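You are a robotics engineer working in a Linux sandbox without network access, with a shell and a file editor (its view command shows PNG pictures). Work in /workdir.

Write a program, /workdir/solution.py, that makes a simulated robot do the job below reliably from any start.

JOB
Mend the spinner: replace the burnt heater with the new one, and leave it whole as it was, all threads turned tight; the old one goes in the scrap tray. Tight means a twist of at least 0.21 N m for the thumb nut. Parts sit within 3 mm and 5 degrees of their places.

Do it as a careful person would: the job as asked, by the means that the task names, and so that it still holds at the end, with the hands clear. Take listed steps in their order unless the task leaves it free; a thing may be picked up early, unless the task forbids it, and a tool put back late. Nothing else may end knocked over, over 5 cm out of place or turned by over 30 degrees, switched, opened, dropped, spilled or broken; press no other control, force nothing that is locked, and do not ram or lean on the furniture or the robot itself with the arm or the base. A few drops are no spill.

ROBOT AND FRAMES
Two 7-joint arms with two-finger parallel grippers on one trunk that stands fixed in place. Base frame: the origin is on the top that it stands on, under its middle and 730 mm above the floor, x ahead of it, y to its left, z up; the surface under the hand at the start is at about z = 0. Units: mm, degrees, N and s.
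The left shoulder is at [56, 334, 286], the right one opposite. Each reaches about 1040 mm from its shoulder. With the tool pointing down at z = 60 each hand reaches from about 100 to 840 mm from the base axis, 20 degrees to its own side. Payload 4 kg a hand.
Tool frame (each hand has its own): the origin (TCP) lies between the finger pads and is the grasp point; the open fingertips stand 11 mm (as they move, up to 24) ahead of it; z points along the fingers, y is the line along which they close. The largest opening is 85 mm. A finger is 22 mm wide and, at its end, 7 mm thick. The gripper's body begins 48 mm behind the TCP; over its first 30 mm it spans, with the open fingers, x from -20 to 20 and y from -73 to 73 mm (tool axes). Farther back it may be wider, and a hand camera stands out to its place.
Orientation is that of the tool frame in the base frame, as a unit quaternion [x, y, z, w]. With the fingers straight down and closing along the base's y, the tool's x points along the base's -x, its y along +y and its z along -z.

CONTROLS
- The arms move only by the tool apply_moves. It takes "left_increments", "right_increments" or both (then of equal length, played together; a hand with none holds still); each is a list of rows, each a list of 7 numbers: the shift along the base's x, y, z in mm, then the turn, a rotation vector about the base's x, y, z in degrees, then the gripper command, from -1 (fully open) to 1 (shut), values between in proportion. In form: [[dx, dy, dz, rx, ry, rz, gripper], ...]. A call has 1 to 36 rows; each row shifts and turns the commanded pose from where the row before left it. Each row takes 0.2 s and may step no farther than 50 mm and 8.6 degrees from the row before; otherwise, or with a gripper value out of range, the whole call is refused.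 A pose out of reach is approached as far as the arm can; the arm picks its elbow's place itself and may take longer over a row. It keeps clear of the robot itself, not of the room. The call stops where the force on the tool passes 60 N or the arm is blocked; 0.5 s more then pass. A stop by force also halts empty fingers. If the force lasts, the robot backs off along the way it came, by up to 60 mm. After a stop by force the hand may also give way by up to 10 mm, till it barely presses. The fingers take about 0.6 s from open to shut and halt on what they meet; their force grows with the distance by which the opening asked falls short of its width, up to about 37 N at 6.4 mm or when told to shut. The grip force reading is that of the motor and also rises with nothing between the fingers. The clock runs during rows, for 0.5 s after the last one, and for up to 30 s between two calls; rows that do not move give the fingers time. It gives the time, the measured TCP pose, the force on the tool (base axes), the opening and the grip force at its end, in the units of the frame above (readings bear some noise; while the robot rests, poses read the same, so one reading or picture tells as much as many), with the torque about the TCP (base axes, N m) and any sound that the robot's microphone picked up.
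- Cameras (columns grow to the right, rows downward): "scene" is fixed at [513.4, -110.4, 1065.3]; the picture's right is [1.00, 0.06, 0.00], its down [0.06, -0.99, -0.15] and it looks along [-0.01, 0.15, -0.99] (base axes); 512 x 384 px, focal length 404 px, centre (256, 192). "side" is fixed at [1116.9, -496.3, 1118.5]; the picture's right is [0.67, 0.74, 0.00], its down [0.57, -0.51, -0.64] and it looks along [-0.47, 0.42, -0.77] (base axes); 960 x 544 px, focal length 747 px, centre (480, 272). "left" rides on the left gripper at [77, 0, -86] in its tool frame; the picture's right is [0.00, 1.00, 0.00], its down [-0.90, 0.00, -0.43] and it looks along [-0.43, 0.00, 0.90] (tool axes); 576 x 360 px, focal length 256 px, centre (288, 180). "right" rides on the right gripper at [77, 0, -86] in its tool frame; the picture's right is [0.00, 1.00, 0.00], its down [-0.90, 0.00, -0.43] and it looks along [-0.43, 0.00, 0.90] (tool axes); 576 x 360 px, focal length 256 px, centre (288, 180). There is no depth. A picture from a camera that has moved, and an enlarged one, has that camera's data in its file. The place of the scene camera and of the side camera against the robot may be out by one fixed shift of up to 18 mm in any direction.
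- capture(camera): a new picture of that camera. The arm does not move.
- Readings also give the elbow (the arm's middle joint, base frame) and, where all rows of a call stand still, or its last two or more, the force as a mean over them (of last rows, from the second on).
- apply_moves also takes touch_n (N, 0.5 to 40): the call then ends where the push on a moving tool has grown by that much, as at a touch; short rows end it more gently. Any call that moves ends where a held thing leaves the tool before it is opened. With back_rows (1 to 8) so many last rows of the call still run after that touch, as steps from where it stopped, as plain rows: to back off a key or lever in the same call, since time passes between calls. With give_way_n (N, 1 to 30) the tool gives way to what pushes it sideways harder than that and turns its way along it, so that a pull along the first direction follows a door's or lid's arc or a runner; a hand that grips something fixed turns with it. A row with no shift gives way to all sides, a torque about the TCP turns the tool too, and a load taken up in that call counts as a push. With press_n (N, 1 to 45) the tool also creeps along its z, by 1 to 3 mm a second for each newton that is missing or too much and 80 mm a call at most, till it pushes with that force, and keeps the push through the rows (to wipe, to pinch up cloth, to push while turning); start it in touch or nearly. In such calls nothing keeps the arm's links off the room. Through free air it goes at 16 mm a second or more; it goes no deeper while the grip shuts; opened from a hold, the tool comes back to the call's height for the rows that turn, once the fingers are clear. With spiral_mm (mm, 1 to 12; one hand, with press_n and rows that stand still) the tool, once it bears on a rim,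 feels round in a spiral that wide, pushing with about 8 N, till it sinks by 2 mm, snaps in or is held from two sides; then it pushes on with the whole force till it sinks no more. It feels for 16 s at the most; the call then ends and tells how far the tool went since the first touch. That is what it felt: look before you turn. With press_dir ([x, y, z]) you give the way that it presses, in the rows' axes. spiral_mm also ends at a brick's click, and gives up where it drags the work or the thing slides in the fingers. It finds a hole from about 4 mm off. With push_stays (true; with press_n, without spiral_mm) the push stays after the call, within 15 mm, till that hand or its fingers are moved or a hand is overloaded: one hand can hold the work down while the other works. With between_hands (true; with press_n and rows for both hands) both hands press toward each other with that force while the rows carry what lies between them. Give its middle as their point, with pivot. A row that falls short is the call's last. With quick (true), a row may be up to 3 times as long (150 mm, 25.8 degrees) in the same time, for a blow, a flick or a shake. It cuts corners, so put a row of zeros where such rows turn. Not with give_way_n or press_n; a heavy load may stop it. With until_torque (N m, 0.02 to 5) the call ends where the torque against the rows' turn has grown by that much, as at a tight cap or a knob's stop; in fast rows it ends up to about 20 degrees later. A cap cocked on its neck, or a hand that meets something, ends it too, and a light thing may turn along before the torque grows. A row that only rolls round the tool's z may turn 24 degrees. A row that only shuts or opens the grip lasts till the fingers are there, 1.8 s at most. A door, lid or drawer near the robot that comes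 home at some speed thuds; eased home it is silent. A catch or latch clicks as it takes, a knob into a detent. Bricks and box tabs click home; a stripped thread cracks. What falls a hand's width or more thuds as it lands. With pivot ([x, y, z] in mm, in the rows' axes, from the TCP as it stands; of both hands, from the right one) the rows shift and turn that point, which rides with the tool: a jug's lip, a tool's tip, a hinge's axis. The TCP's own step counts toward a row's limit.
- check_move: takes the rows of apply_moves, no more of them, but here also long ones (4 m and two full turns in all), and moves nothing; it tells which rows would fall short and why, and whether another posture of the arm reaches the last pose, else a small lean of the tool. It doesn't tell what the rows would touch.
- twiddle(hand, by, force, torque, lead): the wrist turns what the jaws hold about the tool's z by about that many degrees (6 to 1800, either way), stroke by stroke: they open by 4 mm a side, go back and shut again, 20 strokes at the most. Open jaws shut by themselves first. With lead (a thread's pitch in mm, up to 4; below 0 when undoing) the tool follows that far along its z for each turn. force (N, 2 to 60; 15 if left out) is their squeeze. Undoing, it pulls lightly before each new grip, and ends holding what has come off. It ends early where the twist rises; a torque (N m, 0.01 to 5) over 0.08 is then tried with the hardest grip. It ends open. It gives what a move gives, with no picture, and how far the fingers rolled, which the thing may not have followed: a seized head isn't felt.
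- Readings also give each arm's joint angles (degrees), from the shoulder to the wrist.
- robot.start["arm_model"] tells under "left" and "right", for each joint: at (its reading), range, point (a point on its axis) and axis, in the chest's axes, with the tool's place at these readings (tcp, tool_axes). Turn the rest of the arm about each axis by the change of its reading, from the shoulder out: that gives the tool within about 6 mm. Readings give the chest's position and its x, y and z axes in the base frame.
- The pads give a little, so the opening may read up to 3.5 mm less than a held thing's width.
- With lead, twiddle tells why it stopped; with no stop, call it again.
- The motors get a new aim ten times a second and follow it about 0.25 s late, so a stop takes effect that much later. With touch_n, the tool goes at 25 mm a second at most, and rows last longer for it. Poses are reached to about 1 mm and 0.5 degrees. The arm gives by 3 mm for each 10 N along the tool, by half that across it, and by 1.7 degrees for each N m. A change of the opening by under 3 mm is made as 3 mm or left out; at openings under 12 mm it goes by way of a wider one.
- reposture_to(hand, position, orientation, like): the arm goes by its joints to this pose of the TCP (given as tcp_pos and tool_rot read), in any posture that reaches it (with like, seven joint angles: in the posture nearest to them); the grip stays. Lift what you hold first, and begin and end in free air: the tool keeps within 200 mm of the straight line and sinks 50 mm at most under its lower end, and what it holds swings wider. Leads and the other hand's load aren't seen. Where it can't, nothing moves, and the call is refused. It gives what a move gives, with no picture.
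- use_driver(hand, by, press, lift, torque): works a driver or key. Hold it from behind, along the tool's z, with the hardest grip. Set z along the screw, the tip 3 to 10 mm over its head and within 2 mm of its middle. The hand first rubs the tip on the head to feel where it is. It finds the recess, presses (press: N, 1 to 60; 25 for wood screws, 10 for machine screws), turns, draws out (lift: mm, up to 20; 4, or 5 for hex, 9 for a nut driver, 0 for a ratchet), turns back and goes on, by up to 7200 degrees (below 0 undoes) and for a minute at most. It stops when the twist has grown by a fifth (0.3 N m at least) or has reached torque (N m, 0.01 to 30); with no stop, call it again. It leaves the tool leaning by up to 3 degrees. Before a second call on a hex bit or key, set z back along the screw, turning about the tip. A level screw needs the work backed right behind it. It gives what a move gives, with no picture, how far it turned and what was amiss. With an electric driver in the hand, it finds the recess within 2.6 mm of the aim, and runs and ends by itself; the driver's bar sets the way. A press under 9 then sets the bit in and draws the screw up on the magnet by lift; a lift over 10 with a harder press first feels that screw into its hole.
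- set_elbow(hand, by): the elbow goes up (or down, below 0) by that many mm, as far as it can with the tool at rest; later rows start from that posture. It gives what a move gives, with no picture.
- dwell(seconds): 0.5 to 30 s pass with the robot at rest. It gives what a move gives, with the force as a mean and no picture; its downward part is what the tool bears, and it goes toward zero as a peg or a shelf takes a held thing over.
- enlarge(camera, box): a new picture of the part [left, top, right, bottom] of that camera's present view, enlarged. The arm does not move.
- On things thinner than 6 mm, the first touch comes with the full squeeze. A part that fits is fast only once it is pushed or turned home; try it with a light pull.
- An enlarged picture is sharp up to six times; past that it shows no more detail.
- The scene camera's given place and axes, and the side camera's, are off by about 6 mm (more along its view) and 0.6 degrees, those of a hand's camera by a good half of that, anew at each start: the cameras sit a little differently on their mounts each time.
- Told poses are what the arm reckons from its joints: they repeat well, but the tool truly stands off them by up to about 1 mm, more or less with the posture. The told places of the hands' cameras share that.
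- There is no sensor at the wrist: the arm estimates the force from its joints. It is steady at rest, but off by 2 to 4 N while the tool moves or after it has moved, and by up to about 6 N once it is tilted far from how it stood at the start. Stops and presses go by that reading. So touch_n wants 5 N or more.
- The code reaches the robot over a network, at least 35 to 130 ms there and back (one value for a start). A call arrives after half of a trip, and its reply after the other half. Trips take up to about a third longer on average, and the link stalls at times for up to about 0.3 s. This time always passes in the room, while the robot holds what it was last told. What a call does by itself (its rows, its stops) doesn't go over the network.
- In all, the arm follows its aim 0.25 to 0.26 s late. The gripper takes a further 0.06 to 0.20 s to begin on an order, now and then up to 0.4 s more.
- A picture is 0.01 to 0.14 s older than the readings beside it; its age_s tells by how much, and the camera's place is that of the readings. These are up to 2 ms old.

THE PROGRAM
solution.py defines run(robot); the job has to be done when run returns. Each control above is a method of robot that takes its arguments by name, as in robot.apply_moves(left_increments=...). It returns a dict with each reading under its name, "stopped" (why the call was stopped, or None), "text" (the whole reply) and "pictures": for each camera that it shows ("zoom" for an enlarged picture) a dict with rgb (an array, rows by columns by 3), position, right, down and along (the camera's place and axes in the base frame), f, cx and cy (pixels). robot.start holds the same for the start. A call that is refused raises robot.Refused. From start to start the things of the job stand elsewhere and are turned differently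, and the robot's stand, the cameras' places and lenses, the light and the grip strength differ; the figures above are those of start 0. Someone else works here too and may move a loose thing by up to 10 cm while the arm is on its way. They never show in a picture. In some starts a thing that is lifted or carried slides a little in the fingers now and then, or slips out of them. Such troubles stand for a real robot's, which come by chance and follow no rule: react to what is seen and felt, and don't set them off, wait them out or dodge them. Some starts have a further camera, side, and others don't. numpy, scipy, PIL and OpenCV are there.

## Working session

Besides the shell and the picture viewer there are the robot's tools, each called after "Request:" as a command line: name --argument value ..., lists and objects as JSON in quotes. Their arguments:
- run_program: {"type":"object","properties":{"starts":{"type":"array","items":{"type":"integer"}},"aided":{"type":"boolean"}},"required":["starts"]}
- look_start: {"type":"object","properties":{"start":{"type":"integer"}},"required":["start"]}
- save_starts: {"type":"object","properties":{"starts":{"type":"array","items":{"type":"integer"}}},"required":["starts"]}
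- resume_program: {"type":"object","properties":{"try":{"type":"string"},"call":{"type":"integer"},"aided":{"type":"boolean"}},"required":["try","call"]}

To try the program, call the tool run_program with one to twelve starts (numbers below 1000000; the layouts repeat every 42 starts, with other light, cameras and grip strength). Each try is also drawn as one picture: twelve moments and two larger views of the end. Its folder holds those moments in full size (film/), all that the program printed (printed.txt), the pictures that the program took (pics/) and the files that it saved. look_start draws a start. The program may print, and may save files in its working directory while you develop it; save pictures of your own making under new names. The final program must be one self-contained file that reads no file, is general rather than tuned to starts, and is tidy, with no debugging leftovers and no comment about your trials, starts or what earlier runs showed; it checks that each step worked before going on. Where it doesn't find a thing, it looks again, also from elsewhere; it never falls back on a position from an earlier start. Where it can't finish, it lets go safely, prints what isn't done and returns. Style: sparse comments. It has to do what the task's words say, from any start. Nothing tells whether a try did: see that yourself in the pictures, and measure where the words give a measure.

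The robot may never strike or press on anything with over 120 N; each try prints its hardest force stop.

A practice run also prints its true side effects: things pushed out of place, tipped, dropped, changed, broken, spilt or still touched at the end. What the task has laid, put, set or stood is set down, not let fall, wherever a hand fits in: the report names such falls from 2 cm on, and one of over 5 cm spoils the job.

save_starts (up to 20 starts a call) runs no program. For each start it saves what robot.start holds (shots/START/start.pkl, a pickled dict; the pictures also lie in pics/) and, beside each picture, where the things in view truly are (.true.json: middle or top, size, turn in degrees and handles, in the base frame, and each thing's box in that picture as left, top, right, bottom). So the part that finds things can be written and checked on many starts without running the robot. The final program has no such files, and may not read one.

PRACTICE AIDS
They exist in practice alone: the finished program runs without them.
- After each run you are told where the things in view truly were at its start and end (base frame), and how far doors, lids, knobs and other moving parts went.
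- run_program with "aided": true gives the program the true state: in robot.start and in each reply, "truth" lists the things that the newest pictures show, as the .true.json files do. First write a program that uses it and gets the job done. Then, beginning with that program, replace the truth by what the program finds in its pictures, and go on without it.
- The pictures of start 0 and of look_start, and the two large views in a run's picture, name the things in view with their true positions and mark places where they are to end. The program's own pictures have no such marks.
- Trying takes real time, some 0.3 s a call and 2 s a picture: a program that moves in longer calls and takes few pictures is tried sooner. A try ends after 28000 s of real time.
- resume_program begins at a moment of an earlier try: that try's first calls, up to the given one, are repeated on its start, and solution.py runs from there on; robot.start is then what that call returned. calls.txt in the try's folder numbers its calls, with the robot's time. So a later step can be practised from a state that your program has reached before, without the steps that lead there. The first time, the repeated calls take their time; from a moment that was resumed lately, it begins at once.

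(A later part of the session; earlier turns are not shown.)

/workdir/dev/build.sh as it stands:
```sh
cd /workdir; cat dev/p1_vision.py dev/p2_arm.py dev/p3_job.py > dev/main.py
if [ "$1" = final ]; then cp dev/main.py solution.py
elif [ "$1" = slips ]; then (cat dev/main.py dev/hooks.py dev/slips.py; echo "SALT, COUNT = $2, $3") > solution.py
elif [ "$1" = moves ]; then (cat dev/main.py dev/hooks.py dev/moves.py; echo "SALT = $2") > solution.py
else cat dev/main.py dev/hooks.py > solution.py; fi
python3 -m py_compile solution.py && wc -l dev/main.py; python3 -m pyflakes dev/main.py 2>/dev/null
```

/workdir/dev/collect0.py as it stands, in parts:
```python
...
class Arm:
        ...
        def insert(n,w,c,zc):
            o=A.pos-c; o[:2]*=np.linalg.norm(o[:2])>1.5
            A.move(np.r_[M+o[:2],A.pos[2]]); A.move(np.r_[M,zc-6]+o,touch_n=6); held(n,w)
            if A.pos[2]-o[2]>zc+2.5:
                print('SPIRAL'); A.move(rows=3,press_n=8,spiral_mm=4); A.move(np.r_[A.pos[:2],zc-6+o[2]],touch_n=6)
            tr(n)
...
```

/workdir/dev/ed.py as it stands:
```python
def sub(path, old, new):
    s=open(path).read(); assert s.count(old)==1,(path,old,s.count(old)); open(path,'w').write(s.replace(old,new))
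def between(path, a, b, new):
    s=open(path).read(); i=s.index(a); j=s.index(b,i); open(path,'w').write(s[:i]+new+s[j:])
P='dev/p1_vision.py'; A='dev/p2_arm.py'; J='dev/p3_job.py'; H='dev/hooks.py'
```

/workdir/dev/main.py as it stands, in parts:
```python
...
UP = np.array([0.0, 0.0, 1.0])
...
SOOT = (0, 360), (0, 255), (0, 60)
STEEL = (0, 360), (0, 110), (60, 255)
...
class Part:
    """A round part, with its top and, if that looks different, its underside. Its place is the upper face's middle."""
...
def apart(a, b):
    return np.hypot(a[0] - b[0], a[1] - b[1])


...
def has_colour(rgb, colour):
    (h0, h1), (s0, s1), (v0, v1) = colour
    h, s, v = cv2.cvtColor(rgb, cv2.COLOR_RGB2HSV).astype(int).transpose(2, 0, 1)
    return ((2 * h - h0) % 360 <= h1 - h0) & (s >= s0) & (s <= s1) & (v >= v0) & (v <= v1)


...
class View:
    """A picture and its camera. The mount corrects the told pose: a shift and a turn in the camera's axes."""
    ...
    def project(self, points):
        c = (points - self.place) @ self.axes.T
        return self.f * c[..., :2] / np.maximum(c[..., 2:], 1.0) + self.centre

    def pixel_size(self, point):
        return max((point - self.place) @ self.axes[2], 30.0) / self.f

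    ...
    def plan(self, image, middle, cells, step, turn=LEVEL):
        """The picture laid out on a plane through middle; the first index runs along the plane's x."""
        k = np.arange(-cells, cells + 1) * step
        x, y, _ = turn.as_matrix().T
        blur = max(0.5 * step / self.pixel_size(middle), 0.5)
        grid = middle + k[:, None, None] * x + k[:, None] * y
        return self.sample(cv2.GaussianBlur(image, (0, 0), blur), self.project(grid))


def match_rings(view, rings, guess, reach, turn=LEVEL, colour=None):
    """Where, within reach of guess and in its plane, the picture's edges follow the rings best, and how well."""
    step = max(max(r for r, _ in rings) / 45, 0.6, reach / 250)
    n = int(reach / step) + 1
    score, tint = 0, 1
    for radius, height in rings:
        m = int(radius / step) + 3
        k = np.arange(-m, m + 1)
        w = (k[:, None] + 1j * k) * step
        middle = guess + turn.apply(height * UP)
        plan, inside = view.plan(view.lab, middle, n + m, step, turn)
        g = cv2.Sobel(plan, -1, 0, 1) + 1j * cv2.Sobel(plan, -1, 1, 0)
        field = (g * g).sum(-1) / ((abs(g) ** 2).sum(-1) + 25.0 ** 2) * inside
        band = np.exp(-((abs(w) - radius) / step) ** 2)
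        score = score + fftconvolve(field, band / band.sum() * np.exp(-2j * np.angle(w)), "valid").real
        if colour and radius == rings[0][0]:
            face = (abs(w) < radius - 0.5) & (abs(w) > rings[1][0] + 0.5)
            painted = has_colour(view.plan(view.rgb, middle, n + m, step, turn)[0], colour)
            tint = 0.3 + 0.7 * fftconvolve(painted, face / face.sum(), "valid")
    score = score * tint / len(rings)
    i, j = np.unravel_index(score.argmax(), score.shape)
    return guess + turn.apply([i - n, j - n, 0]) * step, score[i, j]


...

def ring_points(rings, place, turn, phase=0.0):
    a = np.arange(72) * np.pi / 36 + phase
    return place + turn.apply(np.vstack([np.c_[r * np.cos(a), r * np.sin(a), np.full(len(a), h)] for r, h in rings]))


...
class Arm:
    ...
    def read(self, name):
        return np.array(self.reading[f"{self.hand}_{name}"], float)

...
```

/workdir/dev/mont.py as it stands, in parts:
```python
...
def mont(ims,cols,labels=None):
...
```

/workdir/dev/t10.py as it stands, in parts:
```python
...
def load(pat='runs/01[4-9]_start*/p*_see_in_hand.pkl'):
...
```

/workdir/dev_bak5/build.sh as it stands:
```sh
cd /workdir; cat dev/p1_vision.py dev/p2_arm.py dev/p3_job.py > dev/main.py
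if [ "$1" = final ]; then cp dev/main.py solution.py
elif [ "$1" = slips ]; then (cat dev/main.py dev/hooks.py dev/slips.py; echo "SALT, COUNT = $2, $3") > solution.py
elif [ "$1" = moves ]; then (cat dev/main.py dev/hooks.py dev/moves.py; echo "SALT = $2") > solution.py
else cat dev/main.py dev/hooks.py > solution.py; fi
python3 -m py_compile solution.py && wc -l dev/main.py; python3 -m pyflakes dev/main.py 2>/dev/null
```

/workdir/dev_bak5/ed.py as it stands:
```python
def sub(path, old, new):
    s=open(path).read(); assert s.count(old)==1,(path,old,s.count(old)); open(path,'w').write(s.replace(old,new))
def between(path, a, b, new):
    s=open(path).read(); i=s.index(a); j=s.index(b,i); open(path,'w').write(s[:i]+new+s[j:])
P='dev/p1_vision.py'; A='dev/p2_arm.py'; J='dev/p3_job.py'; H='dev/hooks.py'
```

View /workdir/runs/027_start113/film.png

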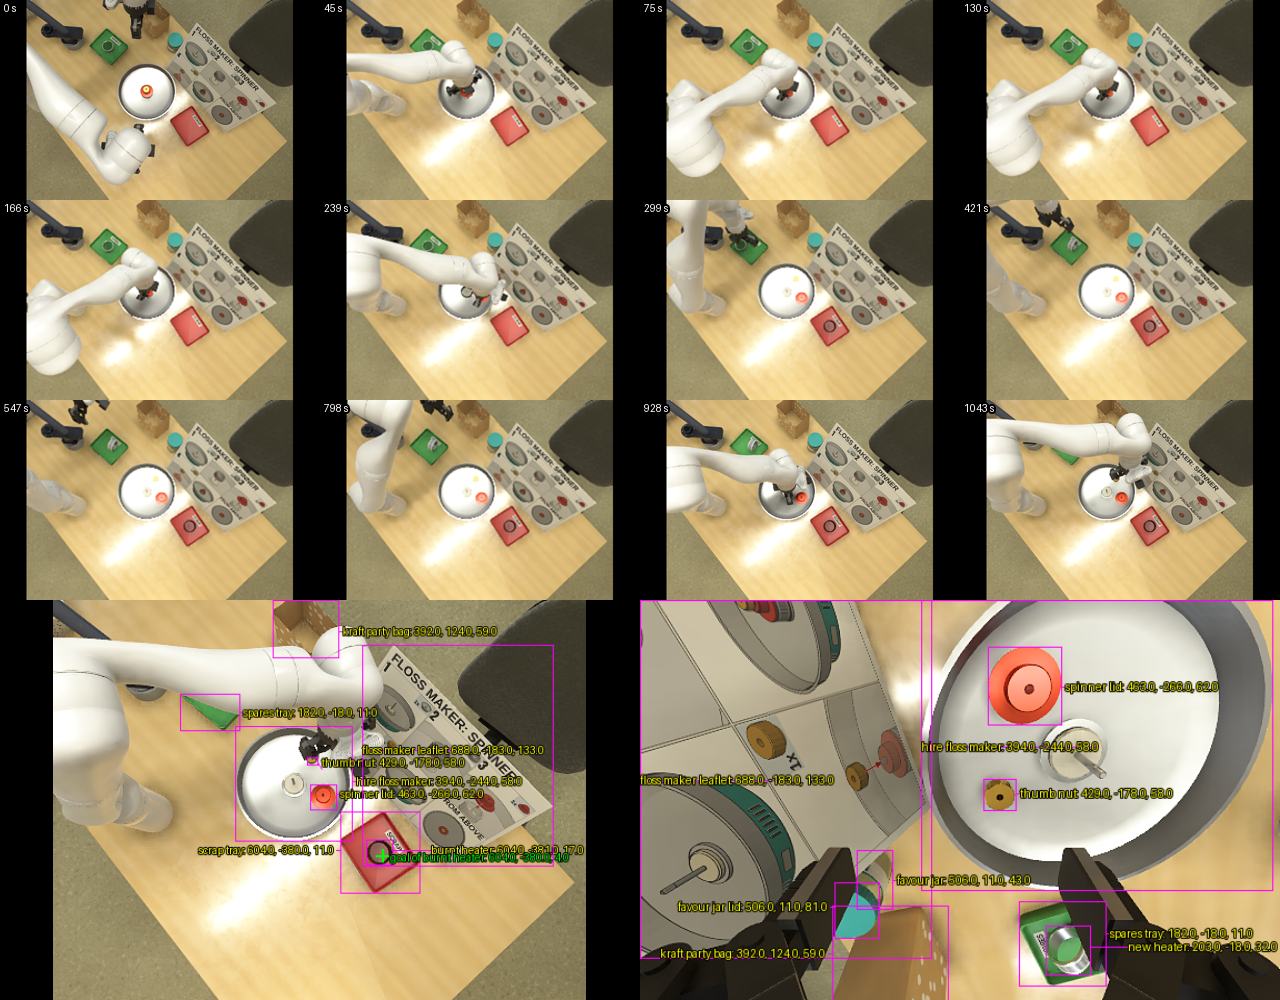

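```bash
cd /workdir && sed -n 150,215p runs/027_start113/calls.txt | tr '\n' ';' | cut -c1-2500; echo; ls runs/027_start113/pics | grep png | tail -n 70 | tr '\n' ' '; cat dev/hooks.py; cat dev/slips.py; cat dev/mp.py
```

```text
150 334.8 s capture;151 336.3 s apply_moves;152 337.8 s apply_moves;153 341.8 s apply_moves;154 344.0 s apply_moves;155 346.6 s apply_moves;156 347.5 s apply_moves;157 348.5 s apply_moves;158 350.0 s apply_moves;159 350.9 s apply_moves;160 351.9 s apply_moves;161 353.2 s apply_moves;162 354.3 s dwell;163 354.5 s enlarge;164 355.8 s apply_moves;165 359.6 s apply_moves;166 360.8 s dwell;167 360.9 s enlarge;168 362.3 s apply_moves;169 363.2 s apply_moves;170 365.5 s apply_moves;171 367.2 s apply_moves;172 369.9 s apply_moves;173 371.1 s apply_moves;174 371.7 s apply_moves;175 373.1 s apply_moves;176 375.8 s dwell;177 376.8 s apply_moves;178 378.3 s apply_moves;179 379.4 s dwell;180 379.6 s enlarge;181 397.9 s apply_moves;182 401.7 s apply_moves;183 402.9 s dwell;184 403.0 s enlarge;185 421.5 s apply_moves;186 422.6 s dwell;187 422.8 s capture;188 426.0 s apply_moves;189 427.1 s dwell;190 427.3 s enlarge;191 446.4 s apply_moves;192 450.2 s apply_moves;193 451.4 s dwell;194 451.5 s enlarge;195 470.7 s apply_moves;196 473.9 s apply_moves;197 475.0 s dwell;198 475.1 s capture;199 481.9 s apply_moves;200 483.0 s dwell;201 483.2 s enlarge;202 503.2 s apply_moves;203 506.0 s apply_moves;204 507.1 s dwell;205 507.3 s enlarge;206 525.5 s apply_moves;207 526.7 s apply_moves;208 527.9 s dwell;209 528.0 s enlarge;210 546.9 s apply_moves;211 548.0 s dwell;212 548.2 s capture;213 552.5 s apply_moves;214 553.7 s dwell;215 553.9 s capture;

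012_right.png 016_right.png 020_right.png 023_right.png 026_zoom.png 030_right.png 032_zoom.png 036_right.png 038_zoom.png 039_scene.png 040_side.png 042_right.png 095_right.png 106_zoom.png 111_zoom.png 118_right.png 128_right.png 133_zoom.png 137_zoom.png 154_right.png 156_zoom.png 160_zoom.png 165_zoom.png 169_right.png 172_zoom.png 176_zoom.png 180_right.png 195_zoom.png 199_zoom.png 213_zoom.png 218_zoom.png 222_right.png 225_zoom.png 230_zoom.png 235_right.png 238_zoom.png 243_zoom.png 247_zoom.png 251_right.png 254_right.png 257_zoom.png 261_zoom.png 265_zoom.png 266_scene.png 267_side.png 271_zoom.png 275_zoom.png 280_zoom.png 284_zoom.png 289_zoom.png 293_right.png 296_zoom.png 301_zoom.png 305_right.png 308_zoom.png 313_zoom.png 317_right.png 320_zoom.png 325_zoom.png 329_right.png 332_right.png 335_zoom.png 340_zoom.png 341_scene.png 342_side.png 346_zoom.png 350_zoom.png 355_zoom.png 359_zoom.png 363_zoom.png 

# ---- dev hooks
import pickle, time, traceback, functools
np.set_printoptions(precision=1, suppress=True, linewidth=220)
_f = open('log.txt', 'w'); _T = {}; _n = [0, 0]; _depth = [0]; _stack = []
def LOG(*a): print(' ' * _depth[0], *a, file=_f, flush=True)
_NAMES = {'thumb nut': 'thumb nut', 'lid': 'spinner lid', 'burnt heater': 'burnt heater', 'new heater': 'new heater'}
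class Proxy:
    def __init__(self, robot): self.r = robot; self.start = robot.start; self.Refused = robot.Refused; self.t = 0; self.note(robot.start)
    def note(self, r):
        for t in r.get('truth') or []:
            c = np.array(t.get('centre', t.get('top'))); o = _T.get(t['name'])
            if o is not None and t['name'] not in _NAMES.values() and np.linalg.norm(c[:2] - o['c'][:2]) > 3: LOG('!!MOVED', t['name'], o['c'], c)
            _T[t['name']] = dict(t, c=c, n=_n[1])
    def __getattr__(self, name):
        def call(**k):
            r = getattr(self.r, name)(**k); _n[0] += 1
            if name in ('capture', 'enlarge'):
                _n[1] += 1; self.note(r); p = dict(list(r['pictures'].values())[0])
                p['rgb'] = np.asarray(p['rgb']); J = _job[0]
                pickle.dump(dict(pic=p, truth=r.get('truth'), mount=J.mount, shift=J.shift, machine=J.machine, stack=list(_stack), held=J.held and J.held.name, in_hand=J.in_hand), open('p%03d_%s.pkl' % (_n[1], _stack[-1] if _stack else ''), 'wb'))
                LOG('pic', _n[1], k)
            elif name != 'dwell':
                extra = [l[:150] for l in r['text'].split('\n') if not l.startswith(('left_', 'chest', 'right_', 't:'))]
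                rows = k.get('right_increments') or k.get('left_increments'); self.t = r['t']
                if 'left_increments' in k or k.get('hand') == 'left': r = dict(r); r0 = dict(r); name2 = 'LEFT'; r = {a.replace('left_', 'right_'): b for a, b in r.items() if not a.startswith('right_')}
                else: r0 = r; name2 = ''
                LOG('#%d t%.0f' % (_n[0], r['t']), name2 + name[:4], '' if not rows else '%d%s g%.2f' % (len(rows), np.sum(rows, 0)[:6], rows[-1][6]), {a: b for a, b in k.items() if 'incr' not in a and name[:4] != 'repo'} or '', '->', r['right_tcp_pos'], 'F', r['right_contact_force'], 'Mz', r['right_moment'][2], 'w', r['right_gripper_width'], r['right_grasp_force'], 'J', np.round(r['right_joint angles']).astype(int), extra or '')
                return r0
            return r
        return call
_job = [None]
def _truth(part):
    t = _T.get(_NAMES[part.name])
    return None if t is None else (t['c'] + [0, 0, part.height / 2], t.get('tilt'), 'age', _n[1] - t['n'])
def _wrap(name):
    f = getattr(Job, name)
    def g(self, *a, **k):
        _job[0] = self; LOG('>', name, *[getattr(x, 'name', getattr(x, '__name__', x if not isinstance(x, list) else '')) for x in a]); _depth[0] += 1; _stack.append(name)
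        try: r = f(self, *a, **k)
        except BaseException as e:
            LOG('!!EXC', name, repr(e)); raise
        finally: _depth[0] -= 1; _stack.pop()
        s = ''
        if name == 'measure': s = (None if r is None else (a[0].place, 'tilt %.1f' % (tilt_of(r) + 180 * a[0].upside_down)), 'TRUE', _truth(a[0]))
        elif name in ('see_machine', 'calibrate_camera', 'find_machine'): s = (self.machine, self.mount if name[0] == 'c' else '', 'TRUE', _T.get('hire floss maker', {}).get('c'))
        elif name == 'see_tray': s = (a[0].place, 'TRUE', _T.get(a[0].name, {}).get('c'))
        elif name == 'see_in_hand':
            t = _truth(self.held); s = (r, self.in_hand[0], '%.1f' % self.in_hand[1], 'TRUE', t and (self.arm.rot.inv().apply(t[0] - self.arm.read('tcp_pos')), t[1:]))
        elif name == 'hold': s = (r, self.in_hand)
        elif not isinstance(r, (list, View, Rot)): s = r
        LOG('<', name, str(s).replace('array', '').replace('np.float64', ''))
        return r
    setattr(Job, name, g)
for _k in [k for k, v in vars(Job).items() if callable(v) and k not in ('__init__', 'snap', 'sweep', 'step', 'go', 'approach', 'resting_heights', 'pose_for', 'height_over', 'parking', 'room_views', 'candidates', 'retry', 'grip_nut', 'sight', 'check_grip', 'room_at', 'search_bowl', 'overlook', 'push')]: _wrap(_k)
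_q = [0]
def _wrapf(name, fmt):
    f = globals()[name]
    def g(*a, **k):
        _q[0] += 1
        try: r = f(*a, **k)
        finally: _q[0] -= 1
        if not _q[0]: LOG('.', name, fmt(r))
        return r
    globals()[name] = g
_mr = match_rings
def match_pose(view, rings, guess, reach, heights, turns=(LEVEL,), colour=None):
    r = max(((*_mr(view, rings, guess + h * UP, reach, turn, colour), turn) for h in heights for turn in turns), key=lambda found: found[1])
    LOG('. match_pose', len(heights) * len(turns), '%s %.2f tilt %.0f' % (r[0], r[1], tilt_of(r[2]))); return r
_wrapf('triangulate', str); _wrapf('fit_in_depth', lambda r: '%s seen %.2f' % r); _wrapf('match_rings', lambda r: '%s %.2f' % (r[0], r[1])); _wrapf('fit_rings', lambda r: '%s tilt %.1f seen %.2f' % (r[0], tilt_of(r[1]), r[2])); _wrapf('find_tray', lambda r: '%s %.2f' % r); _wrapf('find_patch', str); _wrapf('calibrate', lambda r: 'worst %.2f' % r[2])
_run = run
def run(robot):
    try: _run(Proxy(robot))
    except Exception:
        LOG('!!CRASH', traceback.format_exc()); raise


# ---- dev: let parts fall on purpose, to practise the recovery
_rng = [None]; _plan = {}
_go = Job.go
def _go2(self, pos, yaw, pitch=0.0, clear=CLEAR):
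    if _rng[0] is None:
        _rng[0] = np.random.default_rng(int(sum(abs(np.array(t.get('centre', [0]))).sum() for t in self.robot.start['truth'] if t['name'] == 'hire floss maker')) + 1000 * SALT)
        r = _rng[0]
        for n in r.permutation(['thumb nut', 'lid', 'burnt heater', 'new heater'])[:COUNT]:
            _plan[n] = dict(phase=r.integers(2) if n in ('thumb nut', 'lid') else 0, r=r.uniform(6, 45) if n in ('thumb nut', 'lid') else r.uniform(12, 105))
    part, arm = self.held, self.arm
    p = part and _plan.get(part.name)
    if p and arm.hand == 'right' and apart(pos, arm.pos) > 40:
        a, b = apart(arm.pos, self.machine), apart(pos, self.machine)
        if min(a, b) < p['r'] < max(a, b) and (part.name.endswith('heater') or (a > b) == p['phase']):
            del _plan[part.name]
            self.step(at_height(arm.pos, max(arm.pos[2], CLEAR)))
            f = min(np.linspace(0, 1, 200), key=lambda f: abs(apart(arm.pos + f * (pos - arm.pos), self.machine) - p['r']))
            self.step(at_height(arm.pos + f * (pos - arm.pos), CLEAR), arm.yaw + f * (yaw - arm.yaw), arm.pitch)
            LOG('!!DROP', part.name, 'r %.0f' % p['r'])
            arm.jaws(part.face.width + 7); arm.jaws(0); self.check_grip()
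    return _go(self, pos, yaw, pitch, clear)
Job.go = _go2
import sys,pickle,glob,os
sys.path.insert(0,'dev')
from mont import mont
import numpy as np, cv2
cols=int(sys.argv[1]); fs=sys.argv[2:]
ims=[cv2.resize(np.array(pickle.load(open(f,'rb'))['pic']['rgb']),(576,360)) for f in fs]
cv2.imwrite("dev/m.png",mont(ims,cols,[f.split('runs/')[-1] for f in fs])[...,::-1])
```

```bash
cd /workdir && cat dev/mont.py; python3 - <<'EOF'
import sys; sys.path.insert(0,'dev')
from mont import mont
import cv2
fs=['180_right','199_zoom','213_zoom','218_zoom','222_right','225_zoom','230_zoom','235_right','251_right']
ims=[cv2.resize(cv2.imread(f'runs/027_start113/pics/{f}.png'),(576,360))[...,::-1].copy() for f in fs]
cv2.imwrite('dev/m.png',mont(ims,3,fs)[...,::-1])
EOF
cat runs/027_start113/pics/222_right.json
```

```text
import sys,pickle,numpy as np,cv2
from PIL import Image
def mont(ims,cols,labels=None):
    h=max(i.shape[0] for i in ims); w=max(i.shape[1] for i in ims)
    rows=(len(ims)+cols-1)//cols
    M=np.zeros((rows*h,cols*w,3),np.uint8)
    for k,i in enumerate(ims):
        i=np.ascontiguousarray(i).copy()
        if labels: cv2.putText(i,str(labels[k]),(3,16),0,0.55,(255,0,255),2)
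        M[k//cols*h:k//cols*h+i.shape[0],k%cols*w:k%cols*w+i.shape[1]]=i
    return M
if __name__=='__main__':
    cam=sys.argv[1]; cols=int(sys.argv[2]); ss=[int(a) for a in sys.argv[3:]]
    ims=[pickle.load(open(f'shots/{s}/start.pkl','rb'))['pictures'][cam]['rgb'] for s in ss]
    Image.fromarray(mont(ims,cols,ss)).save('dev/m.png')
{"position": [219.2, 46.1, 317.1], "right": [0.9194, -0.3935, -0.0012], "down": [-0.3543, -0.8292, 0.4322], "along": [-0.1711, -0.3969, -0.9017], "f": 255.9, "cx": 288.0, "cy": 180.0, "age_s": 0.037}
```

View /workdir/dev/m.png

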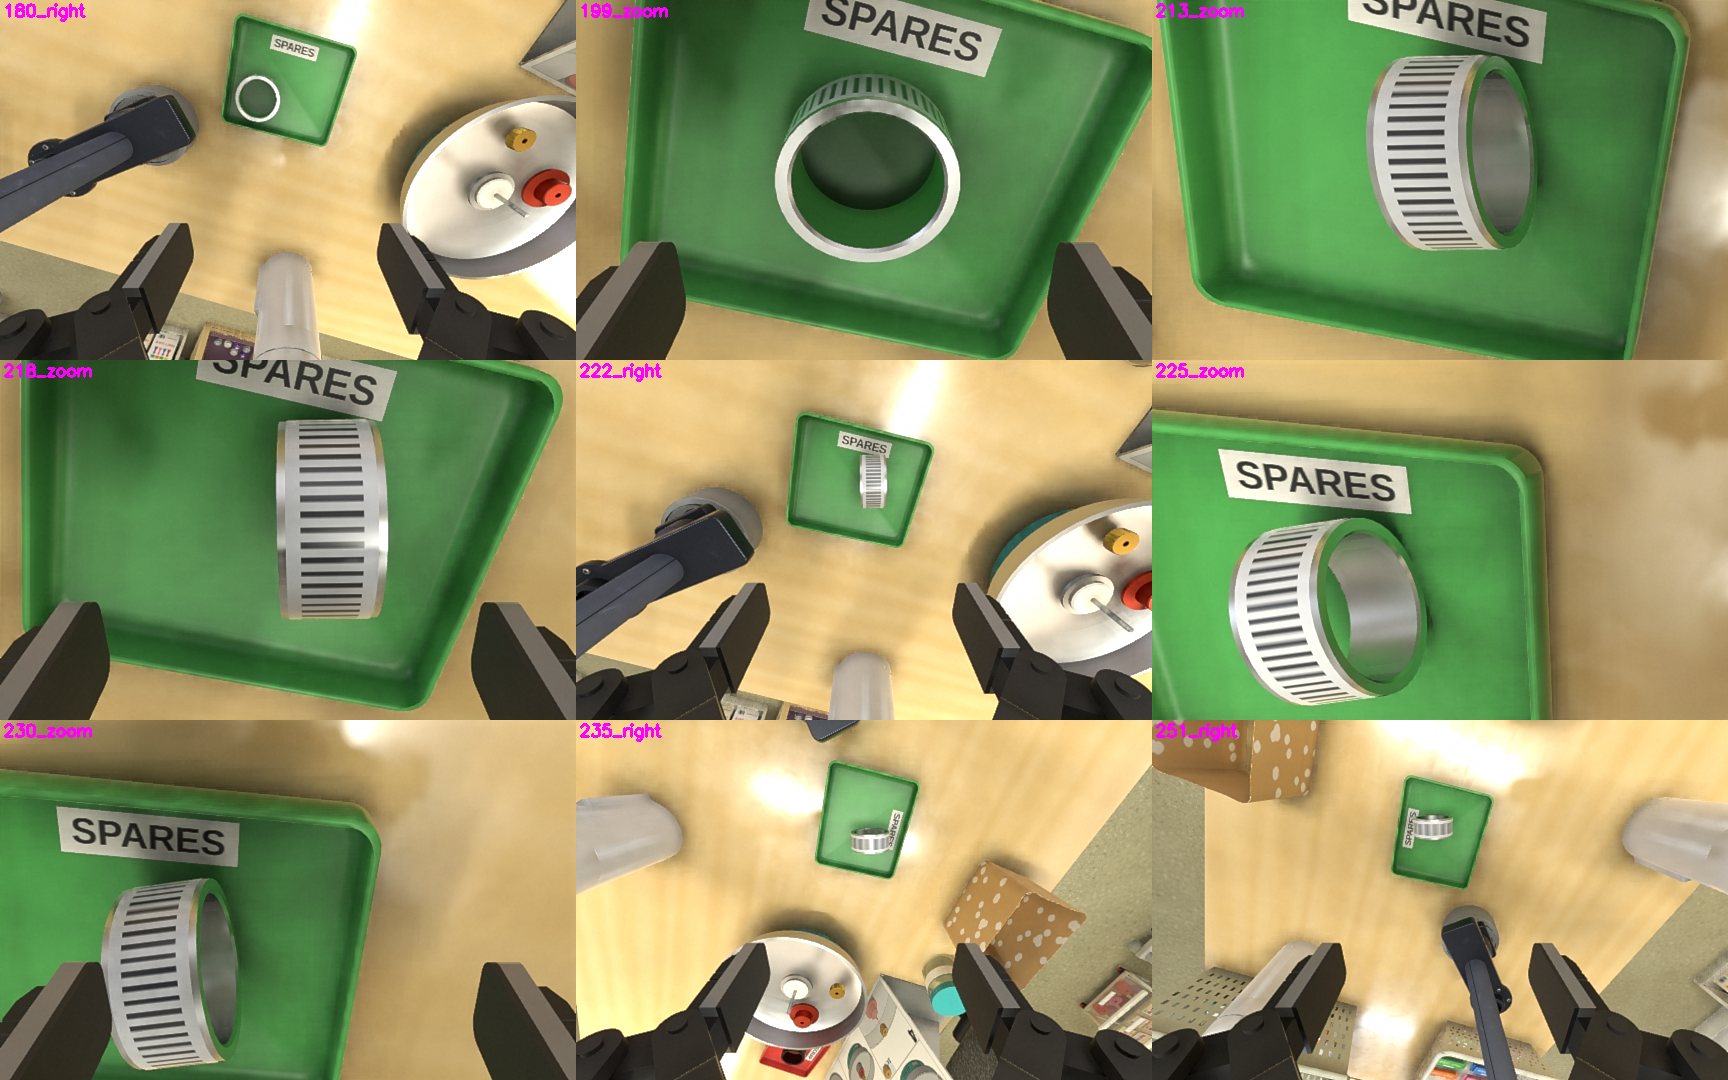

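```bash
cd /workdir && ls runs/025_start20 | head -12; python3 - <<'EOF'
import pickle,glob
n=0
for f in sorted(glob.glob('runs/02[0-5]_start*/p*.pkl')):
    d=pickle.load(open(f,'rb'))
    for t in d['truth'] or []:
        if 'heater' in t['name'] and 70<(t.get('tilt') or 0)<110:
            n+=1
            if n%6==1: print(f,d['stack'][-2:],t)
print(n)
EOF
cat dev/lg.sh dev/lj.sh; df -h . | tail -1; nproc
```

```text
calls.txt
film
film.png
log.txt
p001_find_machine.pkl
p002_calibrate_camera.pkl
p003_calibrate_camera.pkl
p004_calibrate_camera.pkl
p005_calibrate_camera.pkl
p006_calibrate_camera.pkl
p007_calibrate_camera.pkl
p008_calibrate_camera.pkl
runs/020_start0/p028_see_tray.pkl ['scrap_old', 'see_tray'] {'name': 'burnt heater', 'centre': [522.0, 47.0, 76.0], 'size': [56.0, 56.0, 26.0], 'yaw': 117.0, 'tilt': 90, 'foot_top_z': [43.0, 110.0]}
runs/020_start0/p034_locate.pkl ['pick', 'locate'] {'name': 'burnt heater', 'centre': [522.0, 47.0, 76.0], 'size': [56.0, 56.0, 26.0], 'yaw': 117.0, 'tilt': 90, 'foot_top_z': [43.0, 110.0]}
runs/020_start0/p040_locate.pkl ['pick', 'locate'] {'name': 'burnt heater', 'centre': [522.0, 47.0, 76.0], 'size': [56.0, 56.0, 26.0], 'yaw': 117.0, 'tilt': 90, 'foot_top_z': [43.0, 110.0]}
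runs/020_start0/p046_measure.pkl ['locate', 'measure'] {'name': 'burnt heater', 'centre': [522.0, 47.0, 76.0], 'size': [56.0, 56.0, 26.0], 'yaw': 117.0, 'tilt': 90, 'foot_top_z': [43.0, 110.0]}
runs/020_start0/p052_measure.pkl ['locate', 'measure'] {'name': 'burnt heater', 'centre': [522.0, 47.0, 76.0], 'size': [56.0, 56.0, 26.0], 'yaw': 117.0, 'tilt': 90, 'foot_top_z': [43.0, 110.0]}
runs/020_start0/p058_measure.pkl ['locate', 'measure'] {'name': 'burnt heater', 'centre': [522.0, 47.0, 76.0], 'size': [56.0, 56.0, 26.0], 'yaw': 117.0, 'tilt': 90, 'foot_top_z': [43.0, 110.0]}
runs/020_start0/p064_see_in_hand.pkl ['fit_on', 'see_in_hand'] {'name': 'burnt heater', 'centre': [522.0, 47.0, 76.0], 'size': [56.0, 56.0, 26.0], 'yaw': 117.0, 'tilt': 90, 'foot_top_z': [43.0, 110.0]}
runs/020_start0/p070_see_in_hand.pkl ['fit_on', 'see_in_hand'] {'name': 'burnt heater', 'centre': [523.0, 42.0, 77.0], 'size': [56.0, 56.0, 26.0], 'yaw': 116.0, 'tilt': 90, 'foot_top_z': [42.0, 112.0]}
runs/020_start1/p029_measure.pkl ['locate', 'measure'] {'name': 'burnt heater', 'centre': [522.0, -43.0, 77.0], 'size': [56.0, 56.0, 26.0], 'yaw': -33.0, 'tilt': 90, 'foot_top_z': [43.0, 111.0]}
runs/021_start4/p037_see_machine.pkl ['locate', 'see_machine'] {'name': 'new heater', 'centre': [306.0, 16.0, 28.0], 'size': [56.0, 56.0, 26.0], 'yaw': -14.0, 'tilt': 90, 'foot_top_z': [-9.0, 65.0]}
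runs/021_start4/p043_measure.pkl ['locate', 'measure'] {'name': 'new heater', 'centre': [306.0, 16.0, 28.0], 'size': [56.0, 56.0, 26.0], 'yaw': -14.0, 'tilt': 90, 'foot_top_z': [-9.0, 65.0]}
runs/021_start4/p049_see_machine.pkl ['locate', 'see_machine'] {'name': 'new heater', 'centre': [306.0, 16.0, 28.0], 'size': [56.0, 56.0, 26.0], 'yaw': -14.0, 'tilt': 90, 'foot_top_z': [-9.0, 65.0]}
runs/021_start4/p055_measure.pkl ['locate', 'measure'] {'name': 'new heater', 'centre': [306.0, 16.0, 28.0], 'size': [56.0, 56.0, 26.0], 'yaw': -14.0, 'tilt': 90, 'foot_top_z': [-9.0, 65.0]}
runs/021_start4/p061_measure.pkl ['locate', 'measure'] {'name': 'new heater', 'centre': [306.0, 16.0, 28.0], 'size': [56.0, 56.0, 26.0], 'yaw': -14.0, 'tilt': 90, 'foot_top_z': [-9.0, 65.0]}
runs/021_start4/p067_locate.pkl ['pick', 'locate'] {'name': 'new heater', 'centre': [306.0, 16.0, 28.0], 'size': [56.0, 56.0, 26.0], 'yaw': -14.0, 'tilt': 90, 'foot_top_z': [-9.0, 65.0]}
runs/021_start4/p073_locate.pkl ['pick', 'locate'] {'name': 'new heater', 'centre': [306.0, 16.0, 28.0], 'size': [56.0, 56.0, 26.0], 'yaw': -14.0, 'tilt': 90, 'foot_top_z': [-9.0, 65.0]}
runs/021_start4/p079_measure.pkl ['locate', 'measure'] {'name': 'new heater', 'centre': [306.0, 16.0, 28.0], 'size': [56.0, 56.0, 26.0], 'yaw': -14.0, 'tilt': 90, 'foot_top_z': [-9.0, 65.0]}
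runs/023_start7/p026_locate.pkl ['pick', 'locate'] {'name': 'burnt heater', 'centre': [294.0, -215.0, 76.0], 'size': [56.0, 56.0, 26.0], 'yaw': 53.0, 'tilt': 90, 'foot_top_z': [42.0, 110.0]}
runs/023_start7/p032_locate.pkl ['pick', 'locate'] {'name': 'burnt heater', 'centre': [294.0, -215.0, 76.0], 'size': [56.0, 56.0, 26.0], 'yaw': 53.0, 'tilt': 90, 'foot_top_z': [42.0, 110.0]}
runs/023_start7/p038_measure.pkl ['locate', 'measure'] {'name': 'burnt heater', 'centre': [294.0, -215.0, 76.0], 'size': [56.0, 56.0, 26.0], 'yaw': 53.0, 'tilt': 90, 'foot_top_z': [42.0, 110.0]}
runs/023_start7/p044_measure.pkl ['locate', 'measure'] {'name': 'burnt heater', 'centre': [294.0, -215.0, 76.0], 'size': [56.0, 56.0, 26.0], 'yaw': 53.0, 'tilt': 90, 'foot_top_z': [42.0, 110.0]}
runs/023_start7/p050_measure.pkl ['locate', 'measure'] {'name': 'burnt heater', 'centre': [294.0, -215.0, 76.0], 'size': [56.0, 56.0, 26.0], 'yaw': 53.0, 'tilt': 90, 'foot_top_z': [42.0, 110.0]}
128
sed -E 's/ J \[[^]]*\]//; s/"right joints allow[^"]*",? ?//; s/ \[\]$//; s/the force on the tool changed by as much as was asked.*/TOUCH/; s/ +/ /g' $1/log.txt | grep -v -E '^ ?\[ ?-?[01]\., ' | cut -c1-${2:-190}
# job-level log only
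sh dev/lg.sh $1 ${2:-170} | grep -v -E '^ ?(\. (match_rings|fit_rings|fit_in_depth|match_pose)|#[0-9]+ t[0-9]+ appl)' | grep -v -E '^ ?(pic|> (lower|hold|release|see_in_hand|see_machine|measure)|< (release|lower))'
/dev/vda        252G  7.0G   75G   9% /
2
```

```bash
cd /workdir && python3 - <<'EOF'
import pickle,glob,sys
sys.path.insert(0,'dev')
import numpy as np, cv2
from main import *
from mont import mont
ims=[];labs=[];seen={}
for f in sorted(glob.glob('runs/02[0-5]_start*/p*.pkl')):
    d=pickle.load(open(f,'rb'))
    for t in d['truth'] or []:
        if 'heater' in t['name'] and 80<(t.get('tilt') or 0)<100 and d['held']!=t['name']:
            v=View(d['pic'],d['mount'],d['shift']); c=np.array(t['centre'])
            ob=np.degrees(np.arctan2(apart(v.place,c),v.place[2]-c[2]))
            key=(f.split('/')[1],t['name'])
            p,ins=v.plan(v.rgb,c+24*UP,90,0.7)
            if ins[60:120,60:120].all() and ob<28 and seen.get(key,0)<4:
                seen[key]=seen.get(key,0)+1
                ims.append(p); labs.append('%s %.0f %.2f'%(f.split('/')[1][1:3]+f.split('start')[1][:6],ob,v.pixel_size(c)))
print(seen)
cv2.imwrite('dev/m.png',mont(ims,8,labs)[...,::-1])
EOF
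```

```text
{('020_start0', 'burnt heater'): 4, ('020_start1', 'burnt heater'): 2, ('021_start4', 'new heater'): 4, ('023_start7', 'burnt heater'): 4}
```

View /workdir/dev/m.png

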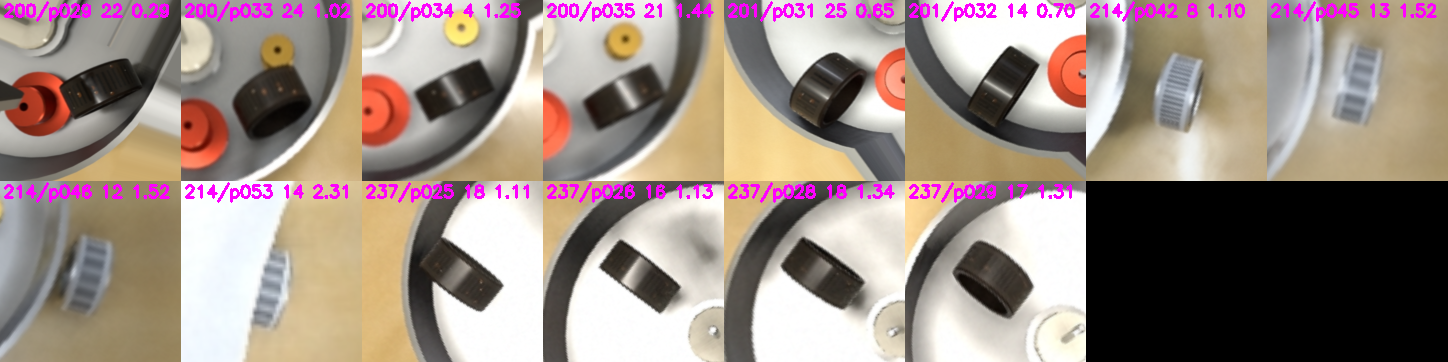

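```bash
cd /workdir && python3 - <<'EOF'
exec(open('dev/ed.py').read())
sub(P,'''        plan, inside = view.plan(view.lab, middle, n + m, step, turn)
        g = cv2.Sobel(plan, -1, 0, 1) + 1j * cv2.Sobel(plan, -1, 1, 0)
        field = (g * g).sum(-1) / ((abs(g) ** 2).sum(-1) + 25.0 ** 2) * inside
        band = np.exp(-((abs(w) - radius) / step) ** 2)
        score = score + fftconvolve(field, band / band.sum() * np.exp(-2j * np.angle(w)), "valid").real
        if colour and radius == rings[0][0]:
            face = (abs(w) < radius - 0.5) & (abs(w) > rings[1][0] + 0.5)
            painted = has_colour(view.plan(view.rgb, middle, n + m, step, turn)[0], colour)
            tint = 0.3 + 0.7 * fftconvolve(painted, face / face.sum(), "valid")
''','''        band = np.exp(-((abs(w) - radius) / step) ** 2)
        score = score + mean_over(view.edges(middle, n + m, step, turn), band, np.angle(w))
        if colour and radius == rings[0][0]:
            painted = has_colour(view.plan(view.rgb, middle, n + m, step, turn)[0], colour)
            tint = 0.3 + 0.7 * mean_over(painted, (abs(w) < radius - 0.5) & (abs(w) > rings[1][0] + 0.5))
''')
sub(P,'''self.project(grid))

''','''self.project(grid))

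    def edges(self, *where):
        """The edges in such a plan, as complex numbers: their clearness and twice the direction across them."""
        plan, inside = self.plan(self.lab, *where)
        g = cv2.Sobel(plan, -1, 0, 1) + 1j * cv2.Sobel(plan, -1, 1, 0)
        return (g * g).sum(-1) / ((abs(g) ** 2).sum(-1) + 25.0 ** 2) * inside


def mean_over(field, weights, across=0.0):
    """For each place of a shape on the field, the mean under it; of edges, as far as they run the shape's way."""
    return fftconvolve(field, weights / weights.sum() * np.exp(-2j * across), "valid").real

''')
sub(P,'''def ring_points(''','''def match_on_edge(view, part, guess, reach):
    """Where, within reach of guess, the part stands on edge as seen from above: its middle, score and axis's angle."""
    step = max(reach / 150, 1.0)
    n, m = int(reach / step), int(part.radius / step) + 4
    k = np.arange(-m, m + 1)
    crown, flank = (view.edges(guess + h * part.radius * UP, n + m, step) for h in (0.85, 0.1))
    painted = has_colour(view.plan(view.rgb, guess + 0.5 * part.radius * UP, n + m, step)[0], part.colour)
    found = []
    for angle in np.radians(range(0, 180, 5)):
        w = (k[:, None] + 1j * k) * step * np.exp(-1j * angle)
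        u, v = abs(w.real) - part.height / 2, abs(w.imag) - part.radius
        rims = mean_over(crown, np.exp(-(u / step) ** 2) * (v < -4), angle)
        ends = mean_over(flank, np.exp(-(v / step) ** 2) * (u < 0), angle + np.pi / 2)
        score = np.sqrt(rims.clip(0) * ends.clip(0)) * mean_over(painted, (u < 0) & (v < 0))
        i, j = np.unravel_index(score.argmax(), score.shape)
        found.append((guess + np.array([i - n, j - n, 0]) * step, score[i, j], np.degrees(angle)))
    return max(found, key=lambda match: match[1])


def ring_points(''')
EOF
sh dev/build.sh; cat > dev/t_edge.py <<'EOF'
import pickle,glob,sys,json,time
sys.path.insert(0,'dev')
import numpy as np, cv2
from main import *
np.set_printoptions(precision=1,suppress=True)
PARTS={'burnt heater':Part('b',28.,26.,84.,SOOT,[None]),'new heater':Part('n',28.,26.,84.,STEEL,[None])}
def test(v,name,c,tag,yaw):
    ob=np.degrees(np.arctan2(apart(v.place,c),v.place[2]-c[2]))
    p,ins=v.plan(v.rgb,c+24*UP,90,0.7)
    if ins[60:120,60:120].all() and ob<40:
        t=time.time(); a=match_on_edge(v,PARTS[name],c+[17,-23,0],150); t=time.time()-t
        b=match_on_edge(v,PARTS[name],c,10)
        print(tag,name[:3],'ob %.0f px %.2f'%(ob,v.pixel_size(c)),'| wide err %.0f sc %.2f'%(apart(a[0],c),a[1]),'| near',(b[0]-c)[:2],'sc %.2f ang %.0f'%b[1:],'yaw',yaw,'t %.1f'%t)
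for f in sorted(sum((glob.glob(a) for a in sys.argv[1:]),[])):
    if f.endswith('pkl'):
        d=pickle.load(open(f,'rb'))
        for t in d['truth'] or []:
            if 'heater' in t['name'] and 80<(t.get('tilt') or 0)<100 and d['held']!=t['name']:
                test(View(d['pic'],d['mount'],d['shift']),t['name'],np.array(t['centre']),f[5:26],t['yaw'])
    else:
        j=json.load(open(f[:-3]+'json')); j['rgb']=cv2.imread(f)[...,::-1]
        test(View(j),'new heater',np.array([203.,-18,32]),f[-14:],-112)
EOF
python3 dev/t_edge.py 'runs/027_start113/pics/2[1-9]*.png' 'runs/021_start4/p*.pkl' 'runs/023_start7/p0[23]*.pkl' 'runs/020_start[01]/p0[23]*.pkl'
```

```text
1145 dev/main.py
020_start0/p028_see_t bur ob 29 px 1.04 | wide err 168 sc 0.22 | near [ -4. -10.] sc 0.07 ang 110 yaw 117.0 t 1.3
020_start0/p029_measu bur ob 22 px 0.29 | wide err 2 sc 0.51 | near [ 0. -2.] sc 0.51 ang 25 yaw 117.0 t 1.1
020_start0/p033_locat bur ob 24 px 1.02 | wide err 1 sc 0.61 | near [-1.  0.] sc 0.61 ang 30 yaw 117.0 t 1.0
020_start0/p034_locat bur ob 4 px 1.25 | wide err 0 sc 0.57 | near [0. 0.] sc 0.57 ang 25 yaw 117.0 t 1.3
020_start0/p035_locat bur ob 21 px 1.44 | wide err 1 sc 0.43 | near [1. 0.] sc 0.43 ang 30 yaw 117.0 t 1.3
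020_start0/p036_see_m bur ob 38 px 0.79 | wide err 22 sc 0.33 | near [ 3. -2.] sc 0.27 ang 20 yaw 117.0 t 1.4
020_start0/p038_locat bur ob 9 px 2.48 | wide err 11 sc 0.29 | near [-8. -7.] sc 0.29 ang 25 yaw 117.0 t 1.0
020_start0/p039_locat bur ob 38 px 1.76 | wide err 16 sc 0.36 | near [-10.  -6.] sc 0.25 ang 30 yaw 117.0 t 0.9
020_start1/p028_see_t bur ob 30 px 1.17 | wide err 27 sc 0.37 | near [7. 8.] sc 0.15 ang 75 yaw -33.0 t 0.9
020_start1/p031_see_m bur ob 25 px 0.65 | wide err 2 sc 0.37 | near [1. 2.] sc 0.37 ang 55 yaw -33.0 t 0.8
020_start1/p032_locat bur ob 14 px 0.70 | wide err 1 sc 0.57 | near [1. 1.] sc 0.57 ang 55 yaw -33.0 t 1.0
021_start4/p042_locat new ob 8 px 1.10 | wide err 0 sc 0.69 | near [0. 0.] sc 0.69 ang 75 yaw -14.0 t 1.0
021_start4/p045_locat new ob 13 px 1.52 | wide err 1 sc 0.46 | near [1. 0.] sc 0.46 ang 75 yaw -14.0 t 1.2
021_start4/p046_locat new ob 12 px 1.52 | wide err 0 sc 0.45 | near [0. 0.] sc 0.45 ang 75 yaw -14.0 t 0.9
021_start4/p053_locat new ob 14 px 2.31 | wide err 146 sc 0.35 | near [-5. 10.] sc 0.15 ang 60 yaw -14.0 t 1.2
021_start4/p059_locat new ob 21 px 1.82 | wide err 157 sc 0.47 | near [-3.  1.] sc 0.27 ang 75 yaw -14.0 t 0.9
021_start4/p062_locat new ob 22 px 1.88 | wide err 1 sc 0.55 | near [-1.  0.] sc 0.55 ang 75 yaw -14.0 t 0.9
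021_start4/p073_locat new ob 14 px 2.31 | wide err 15 sc 0.46 | near [ 1. -2.] sc 0.34 ang 95 yaw -14.0 t 0.9
023_start7/p024_see_m bur ob 32 px 0.69 | wide err 12 sc 0.42 | near [8. 9.] sc 0.41 ang 135 yaw 50.0 t 0.8
023_start7/p025_locat bur ob 18 px 1.11 | wide err 2 sc 0.35 | near [0. 2.] sc 0.35 ang 140 yaw 50.0 t 1.1
023_start7/p026_locat bur ob 16 px 1.13 | wide err 0 sc 0.39 | near [0. 0.] sc 0.39 ang 145 yaw 53.0 t 0.9
023_start7/p027_locat bur ob 32 px 1.09 | wide err 2 sc 0.29 | near [1. 2.] sc 0.29 ang 140 yaw 53.0 t 1.0
023_start7/p028_locat bur ob 18 px 1.34 | wide err 1 sc 0.43 | near [-1.  0.] sc 0.43 ang 145 yaw 53.0 t 0.8
023_start7/p029_locat bur ob 17 px 1.31 | wide err 1 sc 0.35 | near [ 0. -1.] sc 0.35 ang 145 yaw 53.0 t 0.9
023_start7/p030_see_m bur ob 17 px 1.31 | wide err 1 sc 0.41 | near [ 0. -1.] sc 0.41 ang 140 yaw 53.0 t 0.7
023_start7/p031_locat bur ob 16 px 1.13 | wide err 0 sc 0.25 | near [0. 0.] sc 0.25 ang 145 yaw 53.0 t 0.9
023_start7/p032_locat bur ob 15 px 2.51 | wide err 71 sc 0.23 | near [4. 4.] sc 0.19 ang 140 yaw 53.0 t 0.8
023_start7/p034_measu bur ob 36 px 0.30 | wide err 23 sc 0.28 | near [ 1. -2.] sc 0.25 ang 145 yaw 53.0 t 0.8
023_start7/p035_measu bur ob 28 px 0.30 | wide err 6 sc 0.51 | near [-4. -5.] sc 0.51 ang 140 yaw 53.0 t 0.8
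023_start7/p036_locat bur ob 31 px 1.85 | wide err 181 sc 0.05 | near [-5. -8.] sc 0.01 ang 140 yaw 53.0 t 0.9
s/213_zoom.png new ob 27 px 0.30 | wide err 7 sc 0.60 | near [-2.  7.] sc 0.60 ang 145 yaw -112 t 1.0
s/218_zoom.png new ob 26 px 0.30 | wide err 6 sc 0.65 | near [2. 6.] sc 0.65 ang 160 yaw -112 t 0.8
/222_right.png new ob 13 px 1.11 | wide err 18 sc 0.63 | near [-1. -1.] sc 0.47 ang 155 yaw -112 t 0.8
/235_right.png new ob 13 px 1.50 | wide err 6 sc 0.53 | near [1. 6.] sc 0.53 ang 155 yaw -112 t 0.8
/251_right.png new ob 10 px 1.47 | wide err 2 sc 0.53 | near [ 1. -2.] sc 0.53 ang 160 yaw -112 t 0.8
/266_scene.png new ob 26 px 2.56 | wide err 20 sc 0.52 | near [7. 3.] sc 0.31 ang 145 yaw -112 t 0.8
/293_right.png new ob 31 px 1.95 | wide err 3 sc 0.63 | near [-2.  2.] sc 0.63 ang 160 yaw -112 t 1.1
s/296_zoom.png new ob 30 px 0.31 | wide err 8 sc 0.57 | near [-1.  8.] sc 0.57 ang 145 yaw -112 t 1.0
```

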